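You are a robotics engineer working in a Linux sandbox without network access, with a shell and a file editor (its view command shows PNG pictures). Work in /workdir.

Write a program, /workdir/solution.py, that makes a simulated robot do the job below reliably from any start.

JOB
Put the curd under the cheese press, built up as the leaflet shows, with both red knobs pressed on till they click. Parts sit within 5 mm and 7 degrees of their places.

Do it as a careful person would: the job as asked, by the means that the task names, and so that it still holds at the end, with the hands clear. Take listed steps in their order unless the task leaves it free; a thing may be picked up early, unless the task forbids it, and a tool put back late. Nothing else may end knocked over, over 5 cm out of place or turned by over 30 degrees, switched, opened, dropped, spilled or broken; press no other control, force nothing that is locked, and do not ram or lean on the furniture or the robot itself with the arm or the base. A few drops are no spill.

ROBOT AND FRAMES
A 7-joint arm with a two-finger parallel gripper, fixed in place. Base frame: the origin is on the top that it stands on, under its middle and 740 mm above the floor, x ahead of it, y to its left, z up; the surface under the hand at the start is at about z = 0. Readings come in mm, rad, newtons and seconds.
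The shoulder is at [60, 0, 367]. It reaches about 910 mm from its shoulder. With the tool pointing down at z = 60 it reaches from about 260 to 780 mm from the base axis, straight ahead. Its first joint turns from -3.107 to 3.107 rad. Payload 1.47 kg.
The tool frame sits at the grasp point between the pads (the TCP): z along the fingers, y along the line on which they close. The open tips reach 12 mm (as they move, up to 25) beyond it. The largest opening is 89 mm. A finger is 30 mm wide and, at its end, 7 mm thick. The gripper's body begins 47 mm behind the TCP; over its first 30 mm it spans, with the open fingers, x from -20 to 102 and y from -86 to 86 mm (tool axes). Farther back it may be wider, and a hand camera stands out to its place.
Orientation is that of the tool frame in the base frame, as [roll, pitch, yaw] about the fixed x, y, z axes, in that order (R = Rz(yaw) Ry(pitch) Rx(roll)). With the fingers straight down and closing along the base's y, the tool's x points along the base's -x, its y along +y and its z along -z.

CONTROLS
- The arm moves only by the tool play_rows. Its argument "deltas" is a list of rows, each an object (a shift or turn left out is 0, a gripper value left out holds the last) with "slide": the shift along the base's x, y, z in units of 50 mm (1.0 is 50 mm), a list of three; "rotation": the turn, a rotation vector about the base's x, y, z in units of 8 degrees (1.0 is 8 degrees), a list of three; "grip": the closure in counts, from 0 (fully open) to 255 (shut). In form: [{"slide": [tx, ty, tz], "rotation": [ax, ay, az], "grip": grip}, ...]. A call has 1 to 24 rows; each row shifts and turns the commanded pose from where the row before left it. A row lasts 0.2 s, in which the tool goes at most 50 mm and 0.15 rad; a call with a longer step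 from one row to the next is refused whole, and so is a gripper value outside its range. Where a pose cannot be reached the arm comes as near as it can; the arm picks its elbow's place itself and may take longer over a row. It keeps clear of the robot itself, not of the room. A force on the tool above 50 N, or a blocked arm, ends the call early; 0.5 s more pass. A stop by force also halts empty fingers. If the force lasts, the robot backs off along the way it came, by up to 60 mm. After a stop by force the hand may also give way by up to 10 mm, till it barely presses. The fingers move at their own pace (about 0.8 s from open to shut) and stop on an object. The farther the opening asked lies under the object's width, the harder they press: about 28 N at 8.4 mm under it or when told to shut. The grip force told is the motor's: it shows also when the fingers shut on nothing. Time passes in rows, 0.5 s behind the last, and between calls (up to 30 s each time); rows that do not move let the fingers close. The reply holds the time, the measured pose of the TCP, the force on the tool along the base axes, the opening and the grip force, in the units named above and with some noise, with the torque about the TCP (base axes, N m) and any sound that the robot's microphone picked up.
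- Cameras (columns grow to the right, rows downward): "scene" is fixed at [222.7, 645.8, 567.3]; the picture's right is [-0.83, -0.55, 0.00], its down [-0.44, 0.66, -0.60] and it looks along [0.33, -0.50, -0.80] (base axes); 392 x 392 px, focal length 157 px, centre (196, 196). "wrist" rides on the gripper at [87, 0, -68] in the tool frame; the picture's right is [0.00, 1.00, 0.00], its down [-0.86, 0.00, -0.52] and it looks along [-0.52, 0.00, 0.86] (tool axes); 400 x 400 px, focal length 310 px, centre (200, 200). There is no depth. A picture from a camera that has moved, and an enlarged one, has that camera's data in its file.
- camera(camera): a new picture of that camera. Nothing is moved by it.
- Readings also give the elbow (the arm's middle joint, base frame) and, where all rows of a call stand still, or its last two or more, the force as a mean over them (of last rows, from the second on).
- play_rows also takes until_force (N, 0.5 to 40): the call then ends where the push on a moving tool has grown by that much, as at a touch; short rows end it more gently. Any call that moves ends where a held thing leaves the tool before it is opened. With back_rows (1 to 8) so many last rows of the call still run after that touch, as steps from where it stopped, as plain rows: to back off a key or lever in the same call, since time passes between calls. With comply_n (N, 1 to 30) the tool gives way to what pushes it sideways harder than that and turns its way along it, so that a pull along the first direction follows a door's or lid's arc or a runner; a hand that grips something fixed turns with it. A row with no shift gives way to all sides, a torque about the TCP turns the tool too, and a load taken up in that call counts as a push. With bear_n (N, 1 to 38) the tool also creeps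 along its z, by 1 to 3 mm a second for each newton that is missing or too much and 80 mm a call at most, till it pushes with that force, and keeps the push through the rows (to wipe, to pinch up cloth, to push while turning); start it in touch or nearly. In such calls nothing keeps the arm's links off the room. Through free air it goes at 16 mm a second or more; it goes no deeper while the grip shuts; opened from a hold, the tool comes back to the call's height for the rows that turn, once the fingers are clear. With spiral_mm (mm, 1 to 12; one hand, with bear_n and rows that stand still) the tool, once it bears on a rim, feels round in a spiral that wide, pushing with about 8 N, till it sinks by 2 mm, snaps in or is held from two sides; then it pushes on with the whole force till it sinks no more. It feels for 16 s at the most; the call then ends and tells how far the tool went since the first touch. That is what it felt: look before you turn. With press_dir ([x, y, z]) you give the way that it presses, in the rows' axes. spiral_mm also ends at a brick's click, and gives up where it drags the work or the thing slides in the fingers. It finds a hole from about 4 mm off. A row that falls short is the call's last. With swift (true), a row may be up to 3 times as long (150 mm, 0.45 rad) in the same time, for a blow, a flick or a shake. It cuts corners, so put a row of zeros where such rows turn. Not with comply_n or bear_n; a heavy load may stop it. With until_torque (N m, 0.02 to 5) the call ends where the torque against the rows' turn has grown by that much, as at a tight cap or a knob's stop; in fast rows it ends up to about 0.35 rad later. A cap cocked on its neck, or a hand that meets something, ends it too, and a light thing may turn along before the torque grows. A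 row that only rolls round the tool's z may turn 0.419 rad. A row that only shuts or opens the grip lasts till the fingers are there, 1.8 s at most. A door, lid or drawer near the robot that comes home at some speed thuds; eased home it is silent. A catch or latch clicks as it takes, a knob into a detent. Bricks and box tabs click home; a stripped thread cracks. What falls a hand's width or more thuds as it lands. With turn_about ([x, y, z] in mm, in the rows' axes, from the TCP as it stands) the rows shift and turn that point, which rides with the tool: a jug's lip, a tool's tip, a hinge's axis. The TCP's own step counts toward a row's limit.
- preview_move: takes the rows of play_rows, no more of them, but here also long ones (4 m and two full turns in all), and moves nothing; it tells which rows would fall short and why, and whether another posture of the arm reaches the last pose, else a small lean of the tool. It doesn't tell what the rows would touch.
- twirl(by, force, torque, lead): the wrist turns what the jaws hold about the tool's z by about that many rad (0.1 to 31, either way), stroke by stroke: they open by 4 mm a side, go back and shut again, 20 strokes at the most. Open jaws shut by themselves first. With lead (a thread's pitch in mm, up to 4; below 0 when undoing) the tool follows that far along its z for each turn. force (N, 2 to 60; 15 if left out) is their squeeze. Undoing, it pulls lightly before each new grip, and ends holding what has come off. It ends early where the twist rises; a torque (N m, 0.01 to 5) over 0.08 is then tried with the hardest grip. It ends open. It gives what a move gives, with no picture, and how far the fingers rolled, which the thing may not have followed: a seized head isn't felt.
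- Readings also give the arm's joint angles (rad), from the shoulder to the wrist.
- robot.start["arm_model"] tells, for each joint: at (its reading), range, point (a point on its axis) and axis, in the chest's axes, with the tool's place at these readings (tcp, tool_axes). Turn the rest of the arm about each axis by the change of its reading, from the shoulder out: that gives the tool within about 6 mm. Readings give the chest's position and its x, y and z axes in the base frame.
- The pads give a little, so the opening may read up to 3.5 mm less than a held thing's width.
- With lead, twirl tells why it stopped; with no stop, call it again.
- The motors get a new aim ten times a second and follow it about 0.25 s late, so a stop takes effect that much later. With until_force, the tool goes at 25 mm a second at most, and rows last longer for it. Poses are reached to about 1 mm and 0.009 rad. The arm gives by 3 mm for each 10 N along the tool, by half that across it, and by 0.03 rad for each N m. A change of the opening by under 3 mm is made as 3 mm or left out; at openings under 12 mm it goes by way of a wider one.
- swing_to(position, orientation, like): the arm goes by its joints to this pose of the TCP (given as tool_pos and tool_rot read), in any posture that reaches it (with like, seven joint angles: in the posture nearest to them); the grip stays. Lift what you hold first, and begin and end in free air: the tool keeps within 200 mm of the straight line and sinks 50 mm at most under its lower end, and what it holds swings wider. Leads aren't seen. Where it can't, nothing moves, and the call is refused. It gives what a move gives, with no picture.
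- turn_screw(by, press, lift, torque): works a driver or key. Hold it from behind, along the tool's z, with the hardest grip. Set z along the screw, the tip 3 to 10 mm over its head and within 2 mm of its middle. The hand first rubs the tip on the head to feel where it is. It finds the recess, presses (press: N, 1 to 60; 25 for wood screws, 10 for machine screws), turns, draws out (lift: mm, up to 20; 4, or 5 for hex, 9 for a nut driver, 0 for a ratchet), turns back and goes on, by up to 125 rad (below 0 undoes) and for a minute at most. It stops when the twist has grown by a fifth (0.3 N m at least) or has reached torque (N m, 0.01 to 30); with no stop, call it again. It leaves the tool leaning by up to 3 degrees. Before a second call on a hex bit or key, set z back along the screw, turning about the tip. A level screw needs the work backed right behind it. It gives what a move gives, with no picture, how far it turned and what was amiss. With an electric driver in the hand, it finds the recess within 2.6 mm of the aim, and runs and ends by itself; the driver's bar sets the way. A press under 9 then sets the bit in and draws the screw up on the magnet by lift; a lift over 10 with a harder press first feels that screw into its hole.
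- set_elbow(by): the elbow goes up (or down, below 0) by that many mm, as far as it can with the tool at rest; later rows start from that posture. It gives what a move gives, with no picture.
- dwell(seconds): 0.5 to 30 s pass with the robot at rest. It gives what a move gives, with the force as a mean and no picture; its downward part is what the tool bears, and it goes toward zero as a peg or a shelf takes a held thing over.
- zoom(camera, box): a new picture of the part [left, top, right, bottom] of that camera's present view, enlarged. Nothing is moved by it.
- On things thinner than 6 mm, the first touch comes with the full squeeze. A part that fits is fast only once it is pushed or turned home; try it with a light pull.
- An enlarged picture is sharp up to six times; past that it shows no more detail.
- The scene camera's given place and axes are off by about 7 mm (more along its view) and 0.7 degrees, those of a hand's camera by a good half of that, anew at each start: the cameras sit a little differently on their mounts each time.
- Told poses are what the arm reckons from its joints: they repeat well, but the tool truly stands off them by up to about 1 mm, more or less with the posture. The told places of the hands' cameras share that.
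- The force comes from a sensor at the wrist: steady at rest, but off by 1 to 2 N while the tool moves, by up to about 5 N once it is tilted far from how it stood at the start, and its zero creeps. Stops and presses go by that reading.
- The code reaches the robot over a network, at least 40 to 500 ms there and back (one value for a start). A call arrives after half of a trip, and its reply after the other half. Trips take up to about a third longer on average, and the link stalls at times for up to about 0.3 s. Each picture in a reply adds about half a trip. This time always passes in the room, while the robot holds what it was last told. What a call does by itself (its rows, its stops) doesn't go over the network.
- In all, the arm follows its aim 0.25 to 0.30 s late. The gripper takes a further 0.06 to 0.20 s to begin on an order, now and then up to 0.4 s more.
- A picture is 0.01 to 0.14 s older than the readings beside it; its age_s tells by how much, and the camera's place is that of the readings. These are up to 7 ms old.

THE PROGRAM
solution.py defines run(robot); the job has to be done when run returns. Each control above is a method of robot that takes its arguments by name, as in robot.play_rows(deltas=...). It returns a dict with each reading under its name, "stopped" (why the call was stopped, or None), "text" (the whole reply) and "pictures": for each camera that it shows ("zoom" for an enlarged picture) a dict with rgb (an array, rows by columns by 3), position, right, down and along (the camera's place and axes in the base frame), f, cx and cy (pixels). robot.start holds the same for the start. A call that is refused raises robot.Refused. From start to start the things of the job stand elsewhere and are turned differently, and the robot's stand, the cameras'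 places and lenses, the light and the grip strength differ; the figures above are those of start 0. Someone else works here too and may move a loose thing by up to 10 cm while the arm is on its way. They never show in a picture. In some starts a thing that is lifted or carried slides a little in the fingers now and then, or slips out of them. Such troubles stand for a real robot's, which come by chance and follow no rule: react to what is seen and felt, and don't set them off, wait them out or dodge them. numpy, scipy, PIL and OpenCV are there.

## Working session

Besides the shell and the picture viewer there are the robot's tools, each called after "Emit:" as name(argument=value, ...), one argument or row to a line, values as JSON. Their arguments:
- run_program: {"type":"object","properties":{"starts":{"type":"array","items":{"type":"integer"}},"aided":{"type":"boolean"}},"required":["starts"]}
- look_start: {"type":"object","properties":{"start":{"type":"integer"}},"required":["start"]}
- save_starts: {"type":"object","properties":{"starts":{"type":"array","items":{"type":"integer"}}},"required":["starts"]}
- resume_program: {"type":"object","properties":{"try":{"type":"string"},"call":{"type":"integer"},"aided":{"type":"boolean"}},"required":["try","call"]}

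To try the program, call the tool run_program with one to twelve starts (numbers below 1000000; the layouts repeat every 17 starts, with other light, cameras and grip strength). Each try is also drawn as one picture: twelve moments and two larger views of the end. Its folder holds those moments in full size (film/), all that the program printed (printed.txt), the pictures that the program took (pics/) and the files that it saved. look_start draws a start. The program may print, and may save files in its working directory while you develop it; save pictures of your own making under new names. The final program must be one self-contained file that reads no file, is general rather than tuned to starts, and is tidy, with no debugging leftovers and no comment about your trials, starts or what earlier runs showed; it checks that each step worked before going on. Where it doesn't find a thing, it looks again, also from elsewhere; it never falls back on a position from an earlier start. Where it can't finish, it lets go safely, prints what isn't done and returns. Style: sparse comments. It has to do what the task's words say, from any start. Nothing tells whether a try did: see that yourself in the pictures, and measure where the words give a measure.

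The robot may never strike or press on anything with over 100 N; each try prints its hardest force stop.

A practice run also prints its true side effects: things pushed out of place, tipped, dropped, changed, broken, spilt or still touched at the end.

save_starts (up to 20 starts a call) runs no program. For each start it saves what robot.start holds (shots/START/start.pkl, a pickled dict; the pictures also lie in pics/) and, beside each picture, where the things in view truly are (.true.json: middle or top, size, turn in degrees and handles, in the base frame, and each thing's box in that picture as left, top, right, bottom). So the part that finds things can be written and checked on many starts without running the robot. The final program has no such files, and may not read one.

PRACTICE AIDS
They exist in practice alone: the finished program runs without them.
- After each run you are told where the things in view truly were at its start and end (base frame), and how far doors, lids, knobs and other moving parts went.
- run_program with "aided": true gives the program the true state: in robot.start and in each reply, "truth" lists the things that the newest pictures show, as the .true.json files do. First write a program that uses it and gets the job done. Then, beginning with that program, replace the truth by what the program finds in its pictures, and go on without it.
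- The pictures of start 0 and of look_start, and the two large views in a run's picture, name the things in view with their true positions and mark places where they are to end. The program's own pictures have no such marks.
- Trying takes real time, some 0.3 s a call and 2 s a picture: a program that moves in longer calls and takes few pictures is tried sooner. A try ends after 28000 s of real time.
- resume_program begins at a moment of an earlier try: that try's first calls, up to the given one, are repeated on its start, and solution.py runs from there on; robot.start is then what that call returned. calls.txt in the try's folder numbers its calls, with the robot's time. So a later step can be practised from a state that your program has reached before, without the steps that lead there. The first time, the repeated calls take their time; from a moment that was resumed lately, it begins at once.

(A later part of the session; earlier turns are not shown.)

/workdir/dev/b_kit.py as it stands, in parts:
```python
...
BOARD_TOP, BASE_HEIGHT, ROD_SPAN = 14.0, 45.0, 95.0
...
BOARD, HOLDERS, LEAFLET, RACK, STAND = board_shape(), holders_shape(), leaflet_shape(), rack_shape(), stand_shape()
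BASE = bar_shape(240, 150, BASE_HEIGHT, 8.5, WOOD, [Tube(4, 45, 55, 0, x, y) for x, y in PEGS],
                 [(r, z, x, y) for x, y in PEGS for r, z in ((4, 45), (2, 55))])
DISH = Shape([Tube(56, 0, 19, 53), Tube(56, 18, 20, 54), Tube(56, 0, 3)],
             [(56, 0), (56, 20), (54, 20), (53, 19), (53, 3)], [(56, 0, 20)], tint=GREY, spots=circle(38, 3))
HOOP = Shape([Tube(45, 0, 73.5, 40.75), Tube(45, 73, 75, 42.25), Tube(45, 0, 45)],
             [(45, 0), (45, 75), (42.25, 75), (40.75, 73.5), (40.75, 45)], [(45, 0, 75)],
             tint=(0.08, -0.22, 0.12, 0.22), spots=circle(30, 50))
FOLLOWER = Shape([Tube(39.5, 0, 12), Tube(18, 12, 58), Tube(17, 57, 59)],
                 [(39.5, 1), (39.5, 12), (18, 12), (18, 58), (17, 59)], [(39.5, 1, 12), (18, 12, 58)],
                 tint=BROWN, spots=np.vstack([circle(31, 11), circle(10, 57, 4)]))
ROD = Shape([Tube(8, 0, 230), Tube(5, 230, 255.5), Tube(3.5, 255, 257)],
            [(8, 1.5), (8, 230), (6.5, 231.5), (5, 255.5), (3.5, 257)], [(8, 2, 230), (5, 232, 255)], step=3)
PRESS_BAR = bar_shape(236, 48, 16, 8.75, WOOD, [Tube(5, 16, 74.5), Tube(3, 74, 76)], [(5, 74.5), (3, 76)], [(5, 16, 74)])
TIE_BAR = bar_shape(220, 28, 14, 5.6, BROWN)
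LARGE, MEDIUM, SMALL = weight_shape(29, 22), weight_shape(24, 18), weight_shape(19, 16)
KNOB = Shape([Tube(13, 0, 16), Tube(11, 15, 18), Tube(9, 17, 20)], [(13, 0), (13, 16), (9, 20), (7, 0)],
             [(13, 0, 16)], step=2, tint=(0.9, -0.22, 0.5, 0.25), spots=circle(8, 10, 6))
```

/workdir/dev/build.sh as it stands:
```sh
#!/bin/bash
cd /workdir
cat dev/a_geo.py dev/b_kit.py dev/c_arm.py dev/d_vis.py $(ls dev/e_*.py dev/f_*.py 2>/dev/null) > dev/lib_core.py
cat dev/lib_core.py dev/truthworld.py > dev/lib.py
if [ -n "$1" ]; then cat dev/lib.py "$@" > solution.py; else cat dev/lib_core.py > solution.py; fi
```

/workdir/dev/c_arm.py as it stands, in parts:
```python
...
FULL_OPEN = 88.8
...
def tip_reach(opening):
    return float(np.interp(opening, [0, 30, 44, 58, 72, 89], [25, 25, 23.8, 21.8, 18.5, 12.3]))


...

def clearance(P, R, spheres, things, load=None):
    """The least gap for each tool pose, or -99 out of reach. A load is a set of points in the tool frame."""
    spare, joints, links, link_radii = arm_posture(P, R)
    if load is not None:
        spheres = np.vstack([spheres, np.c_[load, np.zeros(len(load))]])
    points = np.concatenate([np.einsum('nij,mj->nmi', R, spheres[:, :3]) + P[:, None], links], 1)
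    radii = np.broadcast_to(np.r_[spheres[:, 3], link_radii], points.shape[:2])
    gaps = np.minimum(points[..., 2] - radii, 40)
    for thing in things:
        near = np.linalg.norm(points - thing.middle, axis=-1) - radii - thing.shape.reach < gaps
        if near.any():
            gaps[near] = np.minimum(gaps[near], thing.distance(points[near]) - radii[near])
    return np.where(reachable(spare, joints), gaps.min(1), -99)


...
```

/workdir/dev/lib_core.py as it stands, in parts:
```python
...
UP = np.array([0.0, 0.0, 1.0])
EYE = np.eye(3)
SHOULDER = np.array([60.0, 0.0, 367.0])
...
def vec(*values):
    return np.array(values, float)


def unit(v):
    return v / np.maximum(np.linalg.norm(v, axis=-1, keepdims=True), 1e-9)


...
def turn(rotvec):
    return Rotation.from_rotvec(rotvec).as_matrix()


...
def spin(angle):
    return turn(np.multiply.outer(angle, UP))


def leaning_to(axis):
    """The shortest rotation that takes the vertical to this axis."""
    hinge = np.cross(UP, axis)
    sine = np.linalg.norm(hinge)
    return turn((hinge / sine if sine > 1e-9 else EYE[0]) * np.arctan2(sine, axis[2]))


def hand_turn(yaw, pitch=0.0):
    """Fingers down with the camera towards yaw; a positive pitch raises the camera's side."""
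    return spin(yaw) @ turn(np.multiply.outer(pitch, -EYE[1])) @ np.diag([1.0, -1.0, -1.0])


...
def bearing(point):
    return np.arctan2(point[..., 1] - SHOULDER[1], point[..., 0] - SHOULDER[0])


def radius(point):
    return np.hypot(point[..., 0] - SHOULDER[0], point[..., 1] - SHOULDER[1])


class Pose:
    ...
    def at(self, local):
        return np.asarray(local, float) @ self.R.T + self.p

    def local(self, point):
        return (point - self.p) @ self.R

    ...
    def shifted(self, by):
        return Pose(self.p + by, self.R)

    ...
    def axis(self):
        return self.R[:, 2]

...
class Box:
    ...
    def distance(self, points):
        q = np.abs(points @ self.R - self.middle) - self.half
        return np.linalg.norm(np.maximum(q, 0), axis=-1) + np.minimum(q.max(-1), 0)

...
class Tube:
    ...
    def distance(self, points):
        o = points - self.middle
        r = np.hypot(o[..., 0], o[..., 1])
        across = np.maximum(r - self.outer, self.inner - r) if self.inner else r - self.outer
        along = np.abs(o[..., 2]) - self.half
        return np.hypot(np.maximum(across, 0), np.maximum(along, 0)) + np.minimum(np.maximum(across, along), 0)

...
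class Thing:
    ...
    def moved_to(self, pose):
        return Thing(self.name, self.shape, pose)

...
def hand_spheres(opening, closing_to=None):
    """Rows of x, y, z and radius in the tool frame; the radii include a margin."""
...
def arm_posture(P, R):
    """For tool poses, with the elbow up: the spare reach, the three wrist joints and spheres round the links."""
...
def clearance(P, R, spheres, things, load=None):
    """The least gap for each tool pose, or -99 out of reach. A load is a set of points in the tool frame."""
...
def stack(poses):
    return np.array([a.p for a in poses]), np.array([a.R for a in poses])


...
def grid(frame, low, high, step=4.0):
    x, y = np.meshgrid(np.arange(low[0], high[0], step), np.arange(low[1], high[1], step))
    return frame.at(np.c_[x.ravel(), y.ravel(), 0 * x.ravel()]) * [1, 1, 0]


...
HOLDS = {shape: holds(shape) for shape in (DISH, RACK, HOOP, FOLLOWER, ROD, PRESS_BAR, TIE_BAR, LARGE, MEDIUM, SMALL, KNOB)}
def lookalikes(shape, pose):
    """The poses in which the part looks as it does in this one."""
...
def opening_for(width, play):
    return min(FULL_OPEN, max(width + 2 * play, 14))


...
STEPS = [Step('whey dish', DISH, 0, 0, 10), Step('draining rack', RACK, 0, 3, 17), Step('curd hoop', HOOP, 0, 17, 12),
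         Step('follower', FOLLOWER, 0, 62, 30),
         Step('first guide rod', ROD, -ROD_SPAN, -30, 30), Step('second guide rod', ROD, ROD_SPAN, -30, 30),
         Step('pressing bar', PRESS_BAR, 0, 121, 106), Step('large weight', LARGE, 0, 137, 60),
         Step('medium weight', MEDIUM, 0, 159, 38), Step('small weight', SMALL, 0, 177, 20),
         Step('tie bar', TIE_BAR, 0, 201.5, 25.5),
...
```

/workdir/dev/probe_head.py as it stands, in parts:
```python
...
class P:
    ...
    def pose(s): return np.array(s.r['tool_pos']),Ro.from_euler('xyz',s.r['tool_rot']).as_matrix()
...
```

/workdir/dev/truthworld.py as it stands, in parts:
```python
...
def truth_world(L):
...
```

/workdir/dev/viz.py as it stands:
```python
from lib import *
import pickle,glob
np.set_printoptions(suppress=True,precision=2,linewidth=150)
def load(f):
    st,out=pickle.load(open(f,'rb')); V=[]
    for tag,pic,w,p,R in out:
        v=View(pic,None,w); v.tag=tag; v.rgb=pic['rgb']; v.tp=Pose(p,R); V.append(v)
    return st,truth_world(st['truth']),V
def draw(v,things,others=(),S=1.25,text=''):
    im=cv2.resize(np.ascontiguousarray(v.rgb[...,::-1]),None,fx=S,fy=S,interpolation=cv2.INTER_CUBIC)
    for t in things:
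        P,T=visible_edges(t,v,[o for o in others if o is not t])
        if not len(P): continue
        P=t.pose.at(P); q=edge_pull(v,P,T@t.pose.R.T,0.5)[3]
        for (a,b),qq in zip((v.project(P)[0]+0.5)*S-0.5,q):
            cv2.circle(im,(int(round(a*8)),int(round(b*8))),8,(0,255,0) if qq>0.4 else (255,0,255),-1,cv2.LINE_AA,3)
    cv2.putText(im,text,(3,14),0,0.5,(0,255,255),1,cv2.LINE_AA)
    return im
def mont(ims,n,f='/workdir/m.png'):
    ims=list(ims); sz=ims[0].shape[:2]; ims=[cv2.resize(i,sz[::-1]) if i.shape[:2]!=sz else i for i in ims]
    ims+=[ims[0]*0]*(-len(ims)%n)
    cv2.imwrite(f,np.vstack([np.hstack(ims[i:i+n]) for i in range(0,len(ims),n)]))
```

```bash
cd /workdir/dev; cat > t_why.py <<'EOF'
from viz import *
import sys
Ls=pickle.load(open('layouts.pkl','rb'))
def setup(s):
    W=truth_world(Ls[s]); board=W[0]; base=[t for t in W if t.shape is BASE][0]; W.append(Thing('stand',STAND,Pose())); parts=[]
    for st in STEPS:
        parts.append(min([t for t in W if t.shape is st.shape and t not in parts],key=lambda t:base.pose.local(t.middle)[0]))
    return W,board,base,parts,[Pose(base.pose.at([st.x,0,45+st.seat]),W[0].pose.R) for st in STEPS]
if __name__=='__main__':
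  for s,j in ((3,12),(4,12),(6,12),(7,7),(8,11),(12,12),(14,12),(15,11),(15,12)):
    W,board,base,parts,goals=setup(s); p=parts[j]; L=[t for t in W if t.shape is LEAFLET][0]
    print(s,j,'B',board.pose.local(p.middle),'axis',p.pose.axis@board.pose.R,'leaf',L.pose.local(p.middle),'robot',board.pose.local(SHOULDER)[:2],'r',round(radius(p.middle)))
    for k in (4,6,7):
        for q,g in zip(parts[:k],goals): q.pose=g
        O=[t for t in W if t is not p]; C=[(h,a@h.tool) for h in HOLDS[p.shape] for a in lookalikes(p.shape,p.pose)]; C=[c for c in C if c[1].R[2,2]<-0.2]
        sp=hand_spheres(opening_for(C[0][0].width,3),C[0][0].width); P,R=stack([c[1] for c in C])
        g=clearance(P,R,sp,O); g2=clearance(P-85*R[:,:,2],R,sp,O); g3=clearance(P+30*UP,R,sp,O); n=np.minimum(np.minimum(g,g2),g3).argmax(); T=C[n][1]
        pts=np.vstack([T.at(sp[:,:3]),arm_posture(P[n:n+1],R[n:n+1])[2][0]]); rad=np.r_[sp[:,3],arm_posture(P[n:n+1],R[n:n+1])[3]]
        d=sorted([((t.distance(pts)-rad).min().round(1),t.name[:12],int((t.distance(pts)-rad).argmin())) for t in O])[:3]
        print('   k',k,'gaps',g[n].round(1),g2[n].round(1),g3[n].round(1),'tilt',round(np.degrees(np.arccos(-R[n,2,2]))),'cam',round(np.degrees(np.arcsin(R[n,2,0]))),[(float(a),b,c) for a,b,c in d])
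EOF
python t_why.py
```

```text
3 12 B [270. 116.  13.] axis [0. 1. 0.] leaf [182.82 -17.36  13.  ] robot [-300.  275.] r 592
   k 4 gaps 0.2 23.8 18.9 tilt 17 cam 7 [(0.2, 'board', 12), (4.5, 'leaflet', 8), (19.2, 'guide rod', 61)]
   k 6 gaps 0.8 36.0 18.5 tilt 8 cam 7 [(0.8, 'board', 12), (3.5, 'leaflet', 3), (28.1, 'pressing bar', 22)]
   k 7 gaps 0.8 36.0 18.5 tilt 8 cam 7 [(0.8, 'board', 12), (3.5, 'leaflet', 3), (29.0, 'stand', 60)]
4 12 B [290.46 112.42  10.  ] axis [0. 0. 1.] leaf [280.78  -5.66  10.  ] robot [-346.57  320.31] r 670
   k 4 gaps -0.2 20.7 18.1 tilt 23 cam 22 [(-0.2, 'board', 12), (4.7, 'leaflet', 57), (18.1, 'stand', 60)]
   k 6 gaps -0.2 20.7 18.1 tilt 23 cam 22 [(-0.2, 'board', 12), (4.7, 'leaflet', 57), (18.1, 'stand', 60)]
   k 7 gaps -0.2 20.7 18.1 tilt 23 cam 22 [(-0.2, 'board', 12), (4.7, 'leaflet', 57), (18.1, 'stand', 60)]
6 12 B [245.82 125.64  13.  ] axis [ 0.    0.72 -0.69] leaf [120.9  -11.91  13.  ] robot [-333.42  394.41] r 639
   k 4 gaps 0.8 12.1 3.8 tilt 1 cam -1 [(0.8, 'leaflet', 9), (2.1, 'guide rod', 7), (9.9, 'board', 37)]
   k 6 gaps 4.6 15.0 8.8 tilt 23 cam -23 [(4.6, 'leaflet', 9), (5.5, 'guide rod', 62), (7.8, 'board', 18)]
   k 7 gaps 4.6 15.0 8.8 tilt 23 cam -23 [(4.6, 'leaflet', 9), (5.5, 'guide rod', 62), (7.8, 'board', 18)]
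7 7 B [407.72 -91.97  20.  ] axis [0.33 0.   0.95] leaf [ 339.32 -191.57   20.  ] robot [-291.59  349.64] r 827
   k 4 gaps -8.5 -0.8 -5.6 tilt 48 cam 48 [(-8.5, 'pressing bar', 29), (1.0, 'board', 15), (11.7, 'stand', 60)]
   k 6 gaps -12.6 -6.4 -0.5 tilt 34 cam -34 [(-12.6, 'pressing bar', 54), (-1.7, 'guide rod', 63), (-0.5, 'board', 12)]
   k 7 gaps 1.8 19.1 8.3 tilt 37 cam 35 [(1.8, 'board', 32), (4.2, 'guide rod', 63), (6.1, 'holders', 44)]
8 11 B [241.79 166.77  13.  ] axis [-0.  1.  0.] leaf [234.89  27.02  13.  ] robot [-367.83  385.32] r 648
   k 4 gaps -5.3 6.5 -3.3 tilt 61 cam 57 [(2.4, 'leaflet', 33), (13.1, 'stand', 60), (58.4, 'board', 13)]
   k 6 gaps -5.3 6.5 -3.3 tilt 61 cam 57 [(2.4, 'leaflet', 33), (13.1, 'stand', 60), (58.4, 'board', 13)]
   k 7 gaps -5.3 6.5 -3.3 tilt 61 cam 57 [(2.4, 'leaflet', 33), (13.1, 'stand', 60), (58.4, 'board', 13)]
12 12 B [406.29   7.1   10.  ] axis [0. 0. 1.] leaf [ 307.   -193.57   10.  ] robot [-366.04  249.  ] r 809
   k 4 gaps -10.9 -3.3 8.0 tilt 53 cam 53 [(-10.9, 'board', 39), (-10.8, 'pressing bar', 48), (-6.3, 'holders', 48)]
   k 6 gaps -5.0 8.2 6.5 tilt 30 cam 30 [(-5.0, 'board', 38), (2.3, 'pressing bar', 50), (10.5, 'guide rod', 62)]
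   k 7 gaps -2.4 -1.9 0.3 tilt 30 cam -30 [(-2.4, 'board', 19), (-1.3, 'pressing bar', 62), (0.3, 'guide rod', 62)]
14 12 B [404.18 -16.06  16.  ] axis [0.62 0.   0.79] leaf [ 415.52 -129.04   16.  ] robot [-353.19  325.57] r 831
   k 4 gaps -4.3 -1.1 5.5 tilt 51 cam 40 [(-1.4, 'board', 32), (-0.6, 'guide rod', 62), (0.2, 'pressing bar', 3)]
   k 6 gaps -1.6 18.5 12.8 tilt 37 cam 32 [(-1.6, 'board', 32), (7.5, 'pressing bar', 45), (11.6, 'stand', 60)]
   k 7 gaps -1.6 18.5 12.8 tilt 37 cam -32 [(-1.6, 'board', 12), (3.8, 'holders', 0), (11.6, 'stand', 60)]
15 11 B [412.  31.  13.] axis [1. 0. 0.] leaf [ 324.08 -107.32   13.  ] robot [-290.  335.] r 765
   k 4 gaps -0.4 19.5 14.0 tilt 31 cam 6 [(3.7, 'board', 15), (13.1, 'stand', 60), (23.6, 'rod end knob', 37)]
   k 6 gaps 4.8 19.5 13.7 tilt 15 cam -15 [(4.8, 'board', 42), (12.9, 'stand', 60), (18.1, 'pressing bar', 0)]
   k 7 gaps 4.8 19.5 13.7 tilt 15 cam -15 [(4.8, 'board', 42), (12.9, 'stand', 60), (18.7, 'rod end knob', 9)]
15 12 B [434. -23.  10.] axis [ 0. -0. -1.] leaf [ 348.88 -160.09   10.  ] robot [-290.  335.] r 808
   k 4 gaps 0.5 16.6 12.8 tilt 45 cam 45 [(8.4, 'board', 44), (11.5, 'stand', 60), (11.7, 'pressing bar', 49)]
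   k 6 gaps 3.4 21.6 13.7 tilt 30 cam 30 [(5.1, 'pressing bar', 54), (9.5, 'rod end knob', 20), (12.9, 'stand', 60)]
   k 7 gaps 3.4 18.9 12.9 tilt 30 cam -30 [(11.5, 'board', 22), (12.5, 'stand', 60), (19.9, 'rod end knob', 46)]
```

```bash
cd /workdir/dev; cat > f_plan.py <<'EOF'
# ---------------------------------------------------------------- choosing grasps

HOVER, LIFT = 85.0, 30.0
TWO_WAYS_UP = (TIE_BAR, LARGE, MEDIUM, SMALL)


class Hold:
    """A way to hold a part: the tool's pose in the part's frame, the width between the pads, and a cost."""

    def __init__(self, contact, width, R, bite, aside, cost):
        self.tool = Pose(contact - R @ vec(aside, 0, tip_reach(width) - bite), R)
        self.width, self.aside, self.cost = width, aside, cost + 0.3 * abs(aside)
        self.pitch = np.arctan2(R[2, 0], -R[2, 2]) if abs(R[2, 1]) < 0.5 else np.pi


def holds(shape):
    all_round = np.radians(np.arange(-180, 180, 7.5))
    steep = all_round[(all_round > -0.55) & (all_round < 0.95)]
    half_turn = np.radians(np.arange(0, 180, 15))

    def family(contact, width, bites, yaws=(0,), pitches=steep, asides=(0,), cost=0.0, frame=EYE):
        return [Hold(vec(*contact), width, frame @ hand_turn(yaw, pitch), bite, aside, cost + 0.25 * (bites[0] - bite))
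                for yaw, pitch, bite, aside in itertools.product(yaws, pitches, bites, asides)]

    def by_wall(r, z, width, bites, yaws=(0,), cost=0.0):
        return [hold for yaw in yaws for side in (-r, r)
                for hold in family(spin(yaw) @ vec(0, side, z), width, bites, [yaw], cost=cost)]

    def across(length, bites):
        line = np.outer(np.arange(length) + 0.5, UP)
        result = []
        for hold in family(UP * length / 2, 2 * shape.width, bites, pitches=all_round, asides=(0, -4, 4, -8, 8, -11, 11)):
            x, _, z = hold.tool.local(line).T
            covered = ((np.abs(x) < 13) & (z < tip_reach(hold.width) - 2)).sum()
            hold.cost += 12 / max(covered, 1)
            result += [hold] * int(covered >= 5)
        return result

    if shape is DISH:
        return by_wall(53.5, 14, 5, (8, 5, 2, -1))
    if shape is RACK:
        return family((0, 0, 9), 5, (6, 3, 0)) + by_wall(48, 21, 7, (12, 5, 2), half_turn, cost=3)
    if shape is HOOP:
        return by_wall(41.5, 65, 7, (12, 8, 4))
    if shape is FOLLOWER:
        return family((0, 0, 47), 36, (13, 8, 4), pitches=all_round)
    if shape is ROD:
        return family((0, 0, 215), 16, (10, 5, 2), pitches=all_round)
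    if shape is PRESS_BAR:
        return family((0, 0, 45), 10, (15, 8), half_turn)
    if shape is TIE_BAR:
        return family((25, 0, 7), 28, (7, 4)) + family((0, 0, 7), 28, (7, 4), cost=3)
    if shape is KNOB:
        return across(16, (8, 5.5, 3, 0.5, -2)) + family((0, 0, 10), 20, (8, 5, 2), (0, np.pi), [0], (0, -5, 5), 3,
                                                         turn(np.pi / 2 * EYE[0]))
    return across(shape.height, shape.height / 2 - vec(2.5, 5, 7.5, 10))


HOLDS = {shape: holds(shape) for shape in (DISH, RACK, HOOP, FOLLOWER, ROD, PRESS_BAR, TIE_BAR, LARGE, MEDIUM, SMALL, KNOB)}


def lookalikes(shape, pose):
    """The poses in which the part looks as it does in this one."""
    turns = [EYE, spin(np.pi)]
    if shape.round:
        heading = np.arctan2(pose.axis[1], pose.axis[0]) if np.hypot(*pose.axis[:2]) > 0.03 else bearing(pose.p)
        pose = Pose(pose.p, leaning_to(pose.axis) @ spin(heading) if pose.axis[2] > 0 else
                    leaning_to(-pose.axis) @ hand_turn(heading))
        turns = spin(np.radians(np.arange(0, 360, 15)))
    poses = [pose @ Pose(R=R) for R in turns]
    if shape in TWO_WAYS_UP:
        poses += [p @ Pose(2 * shape.middle, hand_turn(0)) for p in poses]
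    return poses


def opening_for(width, play):
    return min(FULL_OPEN, max(width + 2 * play, 14))


def hold_costs(shape, choices, poses, things, play, rise):
    """The cost of each hold with the part in each pose: of coming and going along the fingers, and of rising."""
    costs = np.full((len(choices), len(poses)), np.inf)
    (tool_p, tool_R), (part_p, part_R) = stack([hold.tool for hold in choices]), stack(poses)
    P, R = np.einsum('kij,nj->nki', part_R, tool_p) + part_p, np.einsum('kij,njl->nkil', part_R, tool_R)
    widths, part = vec(*(hold.width for hold in choices))[:, None], Thing('', shape, Pose())
    for width in np.unique(widths):
        i, k = np.nonzero((widths == width) & (R[..., 2, 2] < -0.3) & (R[..., 2, 0] > -0.65)
                          & (np.abs(R[..., 2, 1]) < 0.7))
        spheres = hand_spheres(opening_for(width, play), width)
        own = (part.distance(np.einsum('nij,mj->nmi', tool_R, spheres[:, :3]) + tool_p[:, None]) - spheres[:, 3]).min(1)
        i, k = i[own[i] > 0], k[own[i] > 0]
        gaps, spare = np.full(len(i), 40.0), np.full(len(i), 99.0)
        for back, up in ((0, 0), (8, 0), (35, 0), (60, 0), (HOVER, 0), (0, rise / 2), (0, rise)):
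            if len(i):
                p, r = P[i, k] - back * R[i, k, :, 2] + up * UP, R[i, k]
                posture = arm_posture(p, r)
                gap = clearance(p, r, spheres, things, posture=posture)
                gaps = np.minimum(gaps, gap if back or up else np.where(gap > 0.8, 4 + 3 * gap, 0))
                spare = np.minimum(spare, posture[0])
                keep = gaps > 1
                i, k, gaps, spare = i[keep], k[keep], gaps[keep], spare[keep]
        if len(i):
            twist = arm_posture(P[i, k], R[i, k])[1][:, 2]
            costs[i, k] = (30 / gaps + 40 / spare + 3 * np.arccos(np.clip(-R[i, k, 2, 2], -1, 1)) ** 2
                           + 8 * R[i, k, 2, 1] ** 2 + 0.05 * twist ** 4 + 0.1 * np.abs(twist))
    return costs


class Grasp:
    """A hold, with the part's pose where it is picked and where it is put."""

    def __init__(self, cost, hold, start, goal, play):
        self.cost, self.hold, self.start, self.goal = cost, hold, start, goal
        self.opening = opening_for(hold.width, play)
        self.tool = start @ hold.tool
        self.hover = self.tool.shifted(-HOVER * self.tool.axis)


class Picks:
    """The ways to pick a part up where it lies. They favour the hand's present turn, if that is given."""

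    def __init__(self, part, things, hand=None):
        self.shape, self.things, self.hand = part.shape, things, hand
        self.starts, self.tiers = lookalikes(part.shape, part.pose), {}

    def tier(self, tight):
        if tight not in self.tiers:
            play, choices = (3 if tight else 6), [h for h in HOLDS[self.shape] if tight or not h.aside]
            costs = hold_costs(self.shape, choices, self.starts, self.things, play, LIFT)
            usable = np.flatnonzero(np.isfinite(costs).any(1))
            choices, costs = [choices[n] for n in usable], costs[usable]
            if self.hand is not None and choices:
                costs += 1.5 * np.array([[np.abs(s.R @ h.tool.R - self.hand).sum() > 0.15 for s in self.starts]
                                         for h in choices])
            self.tiers[tight] = play, choices, costs + vec(*(h.cost + 2 * tight for h in choices))[:, None]
        return self.tiers[tight]

    def ease(self):
        """The cost of the best pick."""
        cost = self.tier(False)[2].min(initial=np.inf)
        return cost if cost < 9 else min(cost, self.tier(True)[2].min(initial=np.inf))

    def towards(self, goals, rise=LIFT, pitches=(-4, 4), things=None):
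        """The best grasp that takes the part to one of the goals, or None."""
        best = None
        for tight in (False, True):
            if best and best.cost < 15:
                break
            play, choices, picks = self.tier(tight)
            rows = [n for n in np.argsort(picks.min(1)) if pitches[0] < choices[n].pitch < pitches[1]
                    and any((goal.R @ choices[n].tool.R)[2, 2] < -0.3 for goal in goals)][:90]
            if rows:
                places = hold_costs(self.shape, [choices[n] for n in rows], goals, things or self.things, play, rise)
                totals = picks[rows].min(1) + places.min(1)
                m = totals.argmin()
                if totals[m] < (best.cost if best else np.inf):
                    n = rows[m]
                    best = Grasp(totals[m], choices[n], self.starts[picks[n].argmin()], goals[places[m].argmin()], play)
        return best


def free_spots(shape, board, things):
    """Places on the board with room for the part and the hand, the best first and well apart."""
    inset = shape.width + 22
    spots = grid(board.pose, (inset - 390, inset - 220), (391 - inset, 101 - inset), 12)
    low, high = (np.min([t.distance(spots + UP * z) for t in things if t is not board], axis=0) for z in (26, 150))
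    low -= shape.width
    scores = np.minimum(low, 60) + 0.4 * np.minimum(high, 130) - 0.3 * np.maximum(np.abs(radius(spots) - 450) - 80, 0)
    chosen = []
    for n in np.argsort(-scores):
        if low[n] > 12 and len(chosen) < 8 and all(np.linalg.norm(spots[n] - other) > 50 for other in chosen):
            chosen.append(spots[n])
    return chosen


def set_down(picks, spots, lean):
    """The best grasp that sets the part down on one of the spots, leaning by this much from upright."""
    shape, best = picks.shape, None
    for spot in spots:
        turns = [spin(bearing(spot) + yaw) @ turn(lean * EYE[1]) @ spin(roll)
                 for yaw in np.radians(np.arange(-180, 180, 15)) if not 1 < lean < 2 or abs(yaw) < 1.7
                 for roll in ((0,) if lean in (0, np.pi) else np.arange(4) * np.pi / 2)]
        goals = [Pose(spot - (R @ shape.middle) * [1, 1, 0] + UP * (BOARD_TOP - (shape.skin @ R[2]).min()), R)
                 for R in turns]
        if shape in TWO_WAYS_UP:
            goals += [goal @ Pose(2 * shape.middle, hand_turn(0)) for goal in goals]
        grasp = picks.towards(goals)
        if grasp and (best is None or grasp.cost < best.cost - 2):
            best = grasp
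        if best and best.cost < picks.ease() + 10:
            break
    return best


def better_place(part, picks, spots, moved):
    """A grasp that sets the part down more upright than it is or, if it hasn't been moved yet, just nearer."""
    tilt = np.pi - part.pose.tilt if part.shape in TWO_WAYS_UP and part.pose.tilt > 2 else part.pose.tilt
    leans = [0, 0.26, 0.45] + [np.pi / 2, np.pi / 2 + 0.3, np.pi - 0.3, np.pi] * (part.shape in (KNOB, FOLLOWER))
    for lean in leans:
        if lean < tilt - 0.6 or not moved:
            grasp = set_down(picks, spots, lean)
            if grasp:
                return grasp
    return None


class Step:
    """A part's place: off the base's middle, over the base's top, and how far it is guided on the way down."""

    def __init__(self, name, shape, x, seat, guided, pitches=(-0.55, 0.7)):
        self.name, self.shape, self.x, self.seat, self.guided, self.pitches = name, shape, x, seat, guided, pitches


STEPS = [Step('whey dish', DISH, 0, 0, 10), Step('draining rack', RACK, 0, 3, 17), Step('curd hoop', HOOP, 0, 17, 12),
         Step('follower', FOLLOWER, 0, 62, 30),
         Step('first guide rod', ROD, -ROD_SPAN, -30, 30), Step('second guide rod', ROD, ROD_SPAN, -30, 30),
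         Step('pressing bar', PRESS_BAR, 0, 121, 106), Step('large weight', LARGE, 0, 137, 60),
         Step('medium weight', MEDIUM, 0, 159, 38), Step('small weight', SMALL, 0, 177, 20),
         Step('tie bar', TIE_BAR, 0, 201.5, 25.5),
         Step('first knob', KNOB, -ROD_SPAN, 215.5, 11.5, (-0.3, 0.3)),
         Step('second knob', KNOB, ROD_SPAN, 215.5, 11.5, (-0.3, 0.3))]


EOF
python - <<'EOF'
s=open('c_arm.py').read()
s=s.replace("def clearance(P, R, spheres, things, load=None):","def clearance(P, R, spheres, things, load=None, posture=None):").replace("link_radii = arm_posture(P, R)","link_radii = posture or arm_posture(P, R)")
open('c_arm.py','w').write(s)
EOF
cat > t_plan2.py <<'EOF'
from t_why import *
import time
for s in map(int,sys.argv[1:]):
    W,board,base,parts,goals=setup(s); o=f'{s}'; t0=time.time()
    fixed=[t for t in W if t not in parts]; moved=set()
    def world(k,j): return fixed+[p.moved_to(g) if n<k else p for n,(p,g) in enumerate(zip(parts,goals)) if n!=j]
    def stage(j,k):
        global o
        p=parts[j]; t1=time.time()
        g=better_place(p,Picks(p,world(k,j)),free_spots(p.shape,board,world(k,j)+world(j,j)),j in moved)
        if not g: o+=f' |@{k} p{j} none {time.time()-t1:.0f}s'; return False
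        moved.add(j)
        o+=f' |@{k} p{j} t{np.degrees(p.pose.tilt):.0f}>{np.degrees(g.goal.tilt):.0f} c{g.cost:.0f} w{g.hold.width:.0f} a{g.hold.aside} hand{np.degrees(np.arcsin(g.tool.R[2,0])):.0f}>{np.degrees(np.arcsin((g.goal@g.hold.tool).R[2,0])):.0f} at{np.round(board.pose.local(g.goal.p)[:2])} {time.time()-t1:.0f}s'
        t=g.goal.tilt; m=g.goal.at(p.shape.middle)*[1,1,0]
        if t<1: p.pose=Pose(m+[0,0,14],spin(g.goal.yaw))
        elif t>2.5: p.pose=Pose(m+[0,0,14+p.shape.height],hand_turn(0))
        else: R=leaning_to(unit(g.goal.axis*[1,1,0])); p.pose=Pose(m+[0,0,14+p.shape.width]-R@p.shape.middle,R)
        return True
    for k,st in enumerate(STEPS):
        if k in(4,5,6,7):
            for j in range(k+1,13):
                late=Picks(parts[j],world(j,j)).ease()
                if late>11 and j not in moved:
                    c=[Picks(parts[j],world(n,j)).ease() for n in range(k,min(8,j))]
                    if c[0]+5<late and c[0]<min(c)+1: o+=f' [{np.round(c)} {late:.0f}]'; stage(j,k)
        for n in range(5):
            p=parts[k]; g=Picks(p,world(k,k)).towards(lookalikes(p.shape,goals[k]),st.guided+25,st.pitches)
            if g:
                if g.cost>15: o+=f' |p{k} direct c{g.cost:.0f} a{g.hold.aside}'
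                break
            if not stage(k,k): o+=f' FAIL{k}'; break
        parts[k].pose=goals[k]
    print(o,f'{time.time()-t0:.0f}s',flush=True)
EOF
./build.sh; export OMP_NUM_THREADS=1; (timeout 560 python t_plan2.py 2 3 4 5 6 7 8 0 1 > /tmp/o1 & timeout 560 python t_plan2.py 10 11 12 13 14 15 16 9 > /tmp/o2; wait); cat /tmp/o1 /tmp/o2
```

```text
2 |p1 direct c21 a0 14s
3 |@12 p12 t90>90 c17 w26 a8 hand-23>-23 at[-365. -184.] 1s |@12 p12 t90>15 c15 w26 a0 hand-37>38 at[-356. -183.] 2s 23s
4 |p12 direct c16 a11 28s
5 [[ 7.  7. 15.] 23] |@4 p7 t0>180 c11 w58 a0 hand23>23 at[-339. -169.] 0s [[ 6.  6. 12. 12.] 12] |@4 p12 t0>0 c9 w26 a0 hand0>0 at[-343.  -65.] 0s 22s
6 [[ 7.  7. 14.] 14] |@4 p7 t0>0 c12 w58 a0 hand22>22 at[-327.  -25.] 1s |@12 p12 t134>107 c13 w26 a0 hand-8>-35 at[-365.  -29.] 1s |@12 p12 t90>15 c18 w26 a-8 hand-15>60 at[-333.  -75.] 3s 26s
7 |@7 p7 t19>0 c23 w58 a-8 hand35>53 at[-339. -169.] 2s 31s
8 |p6 direct c19 a0 |@11 p11 none 1s FAIL11 26s
0 18s
1 24s
10 |p1 direct c15 a0 |@12 p12 t90>15 c15 w26 a0 hand-38>38 at[ 330. -183.] 1s 15s
11 |@12 p12 t180>90 c20 w26 a-4 hand-30>60 at[229. -82.] 3s |@12 p12 t90>15 c15 w26 a0 hand-37>38 at[247. -39.] 3s 24s
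12 [[26. 26.] inf] |@6 p12 t0>0 c30 w26 a-11 hand30>30 at[-355. -185.] 1s [[14.] 24] |@7 p11 t0>0 c19 w26 a-4 hand30>30 at[ -67. -185.] 1s 35s
13 |@12 p12 t180>90 c32 w26 a-8 hand-23>67 at[-161. -170.] 2s |@12 p12 t90>15 c16 w26 a0 hand-37>38 at[-356. -183.] 4s 25s
14 [[ 6.  6. 10. 10.] 12] |@4 p11 t0>0 c9 w26 a0 hand0>0 at[-355. -185.] 0s |@12 p12 t38>15 c27 w26 a-11 hand39>60 at[-357. -183.] 1s 30s
15 |@11 p11 t90>26 c35 w26 a-4 hand7>72 at[-359. -183.] 1s |@12 p12 t180>90 c24 w26 a-4 hand-30>60 at[-361. -177.] 1s |@12 p12 t90>15 c16 w26 a0 hand-37>38 at[-356. -183.] 4s 25s
16 20s
9 14s
```

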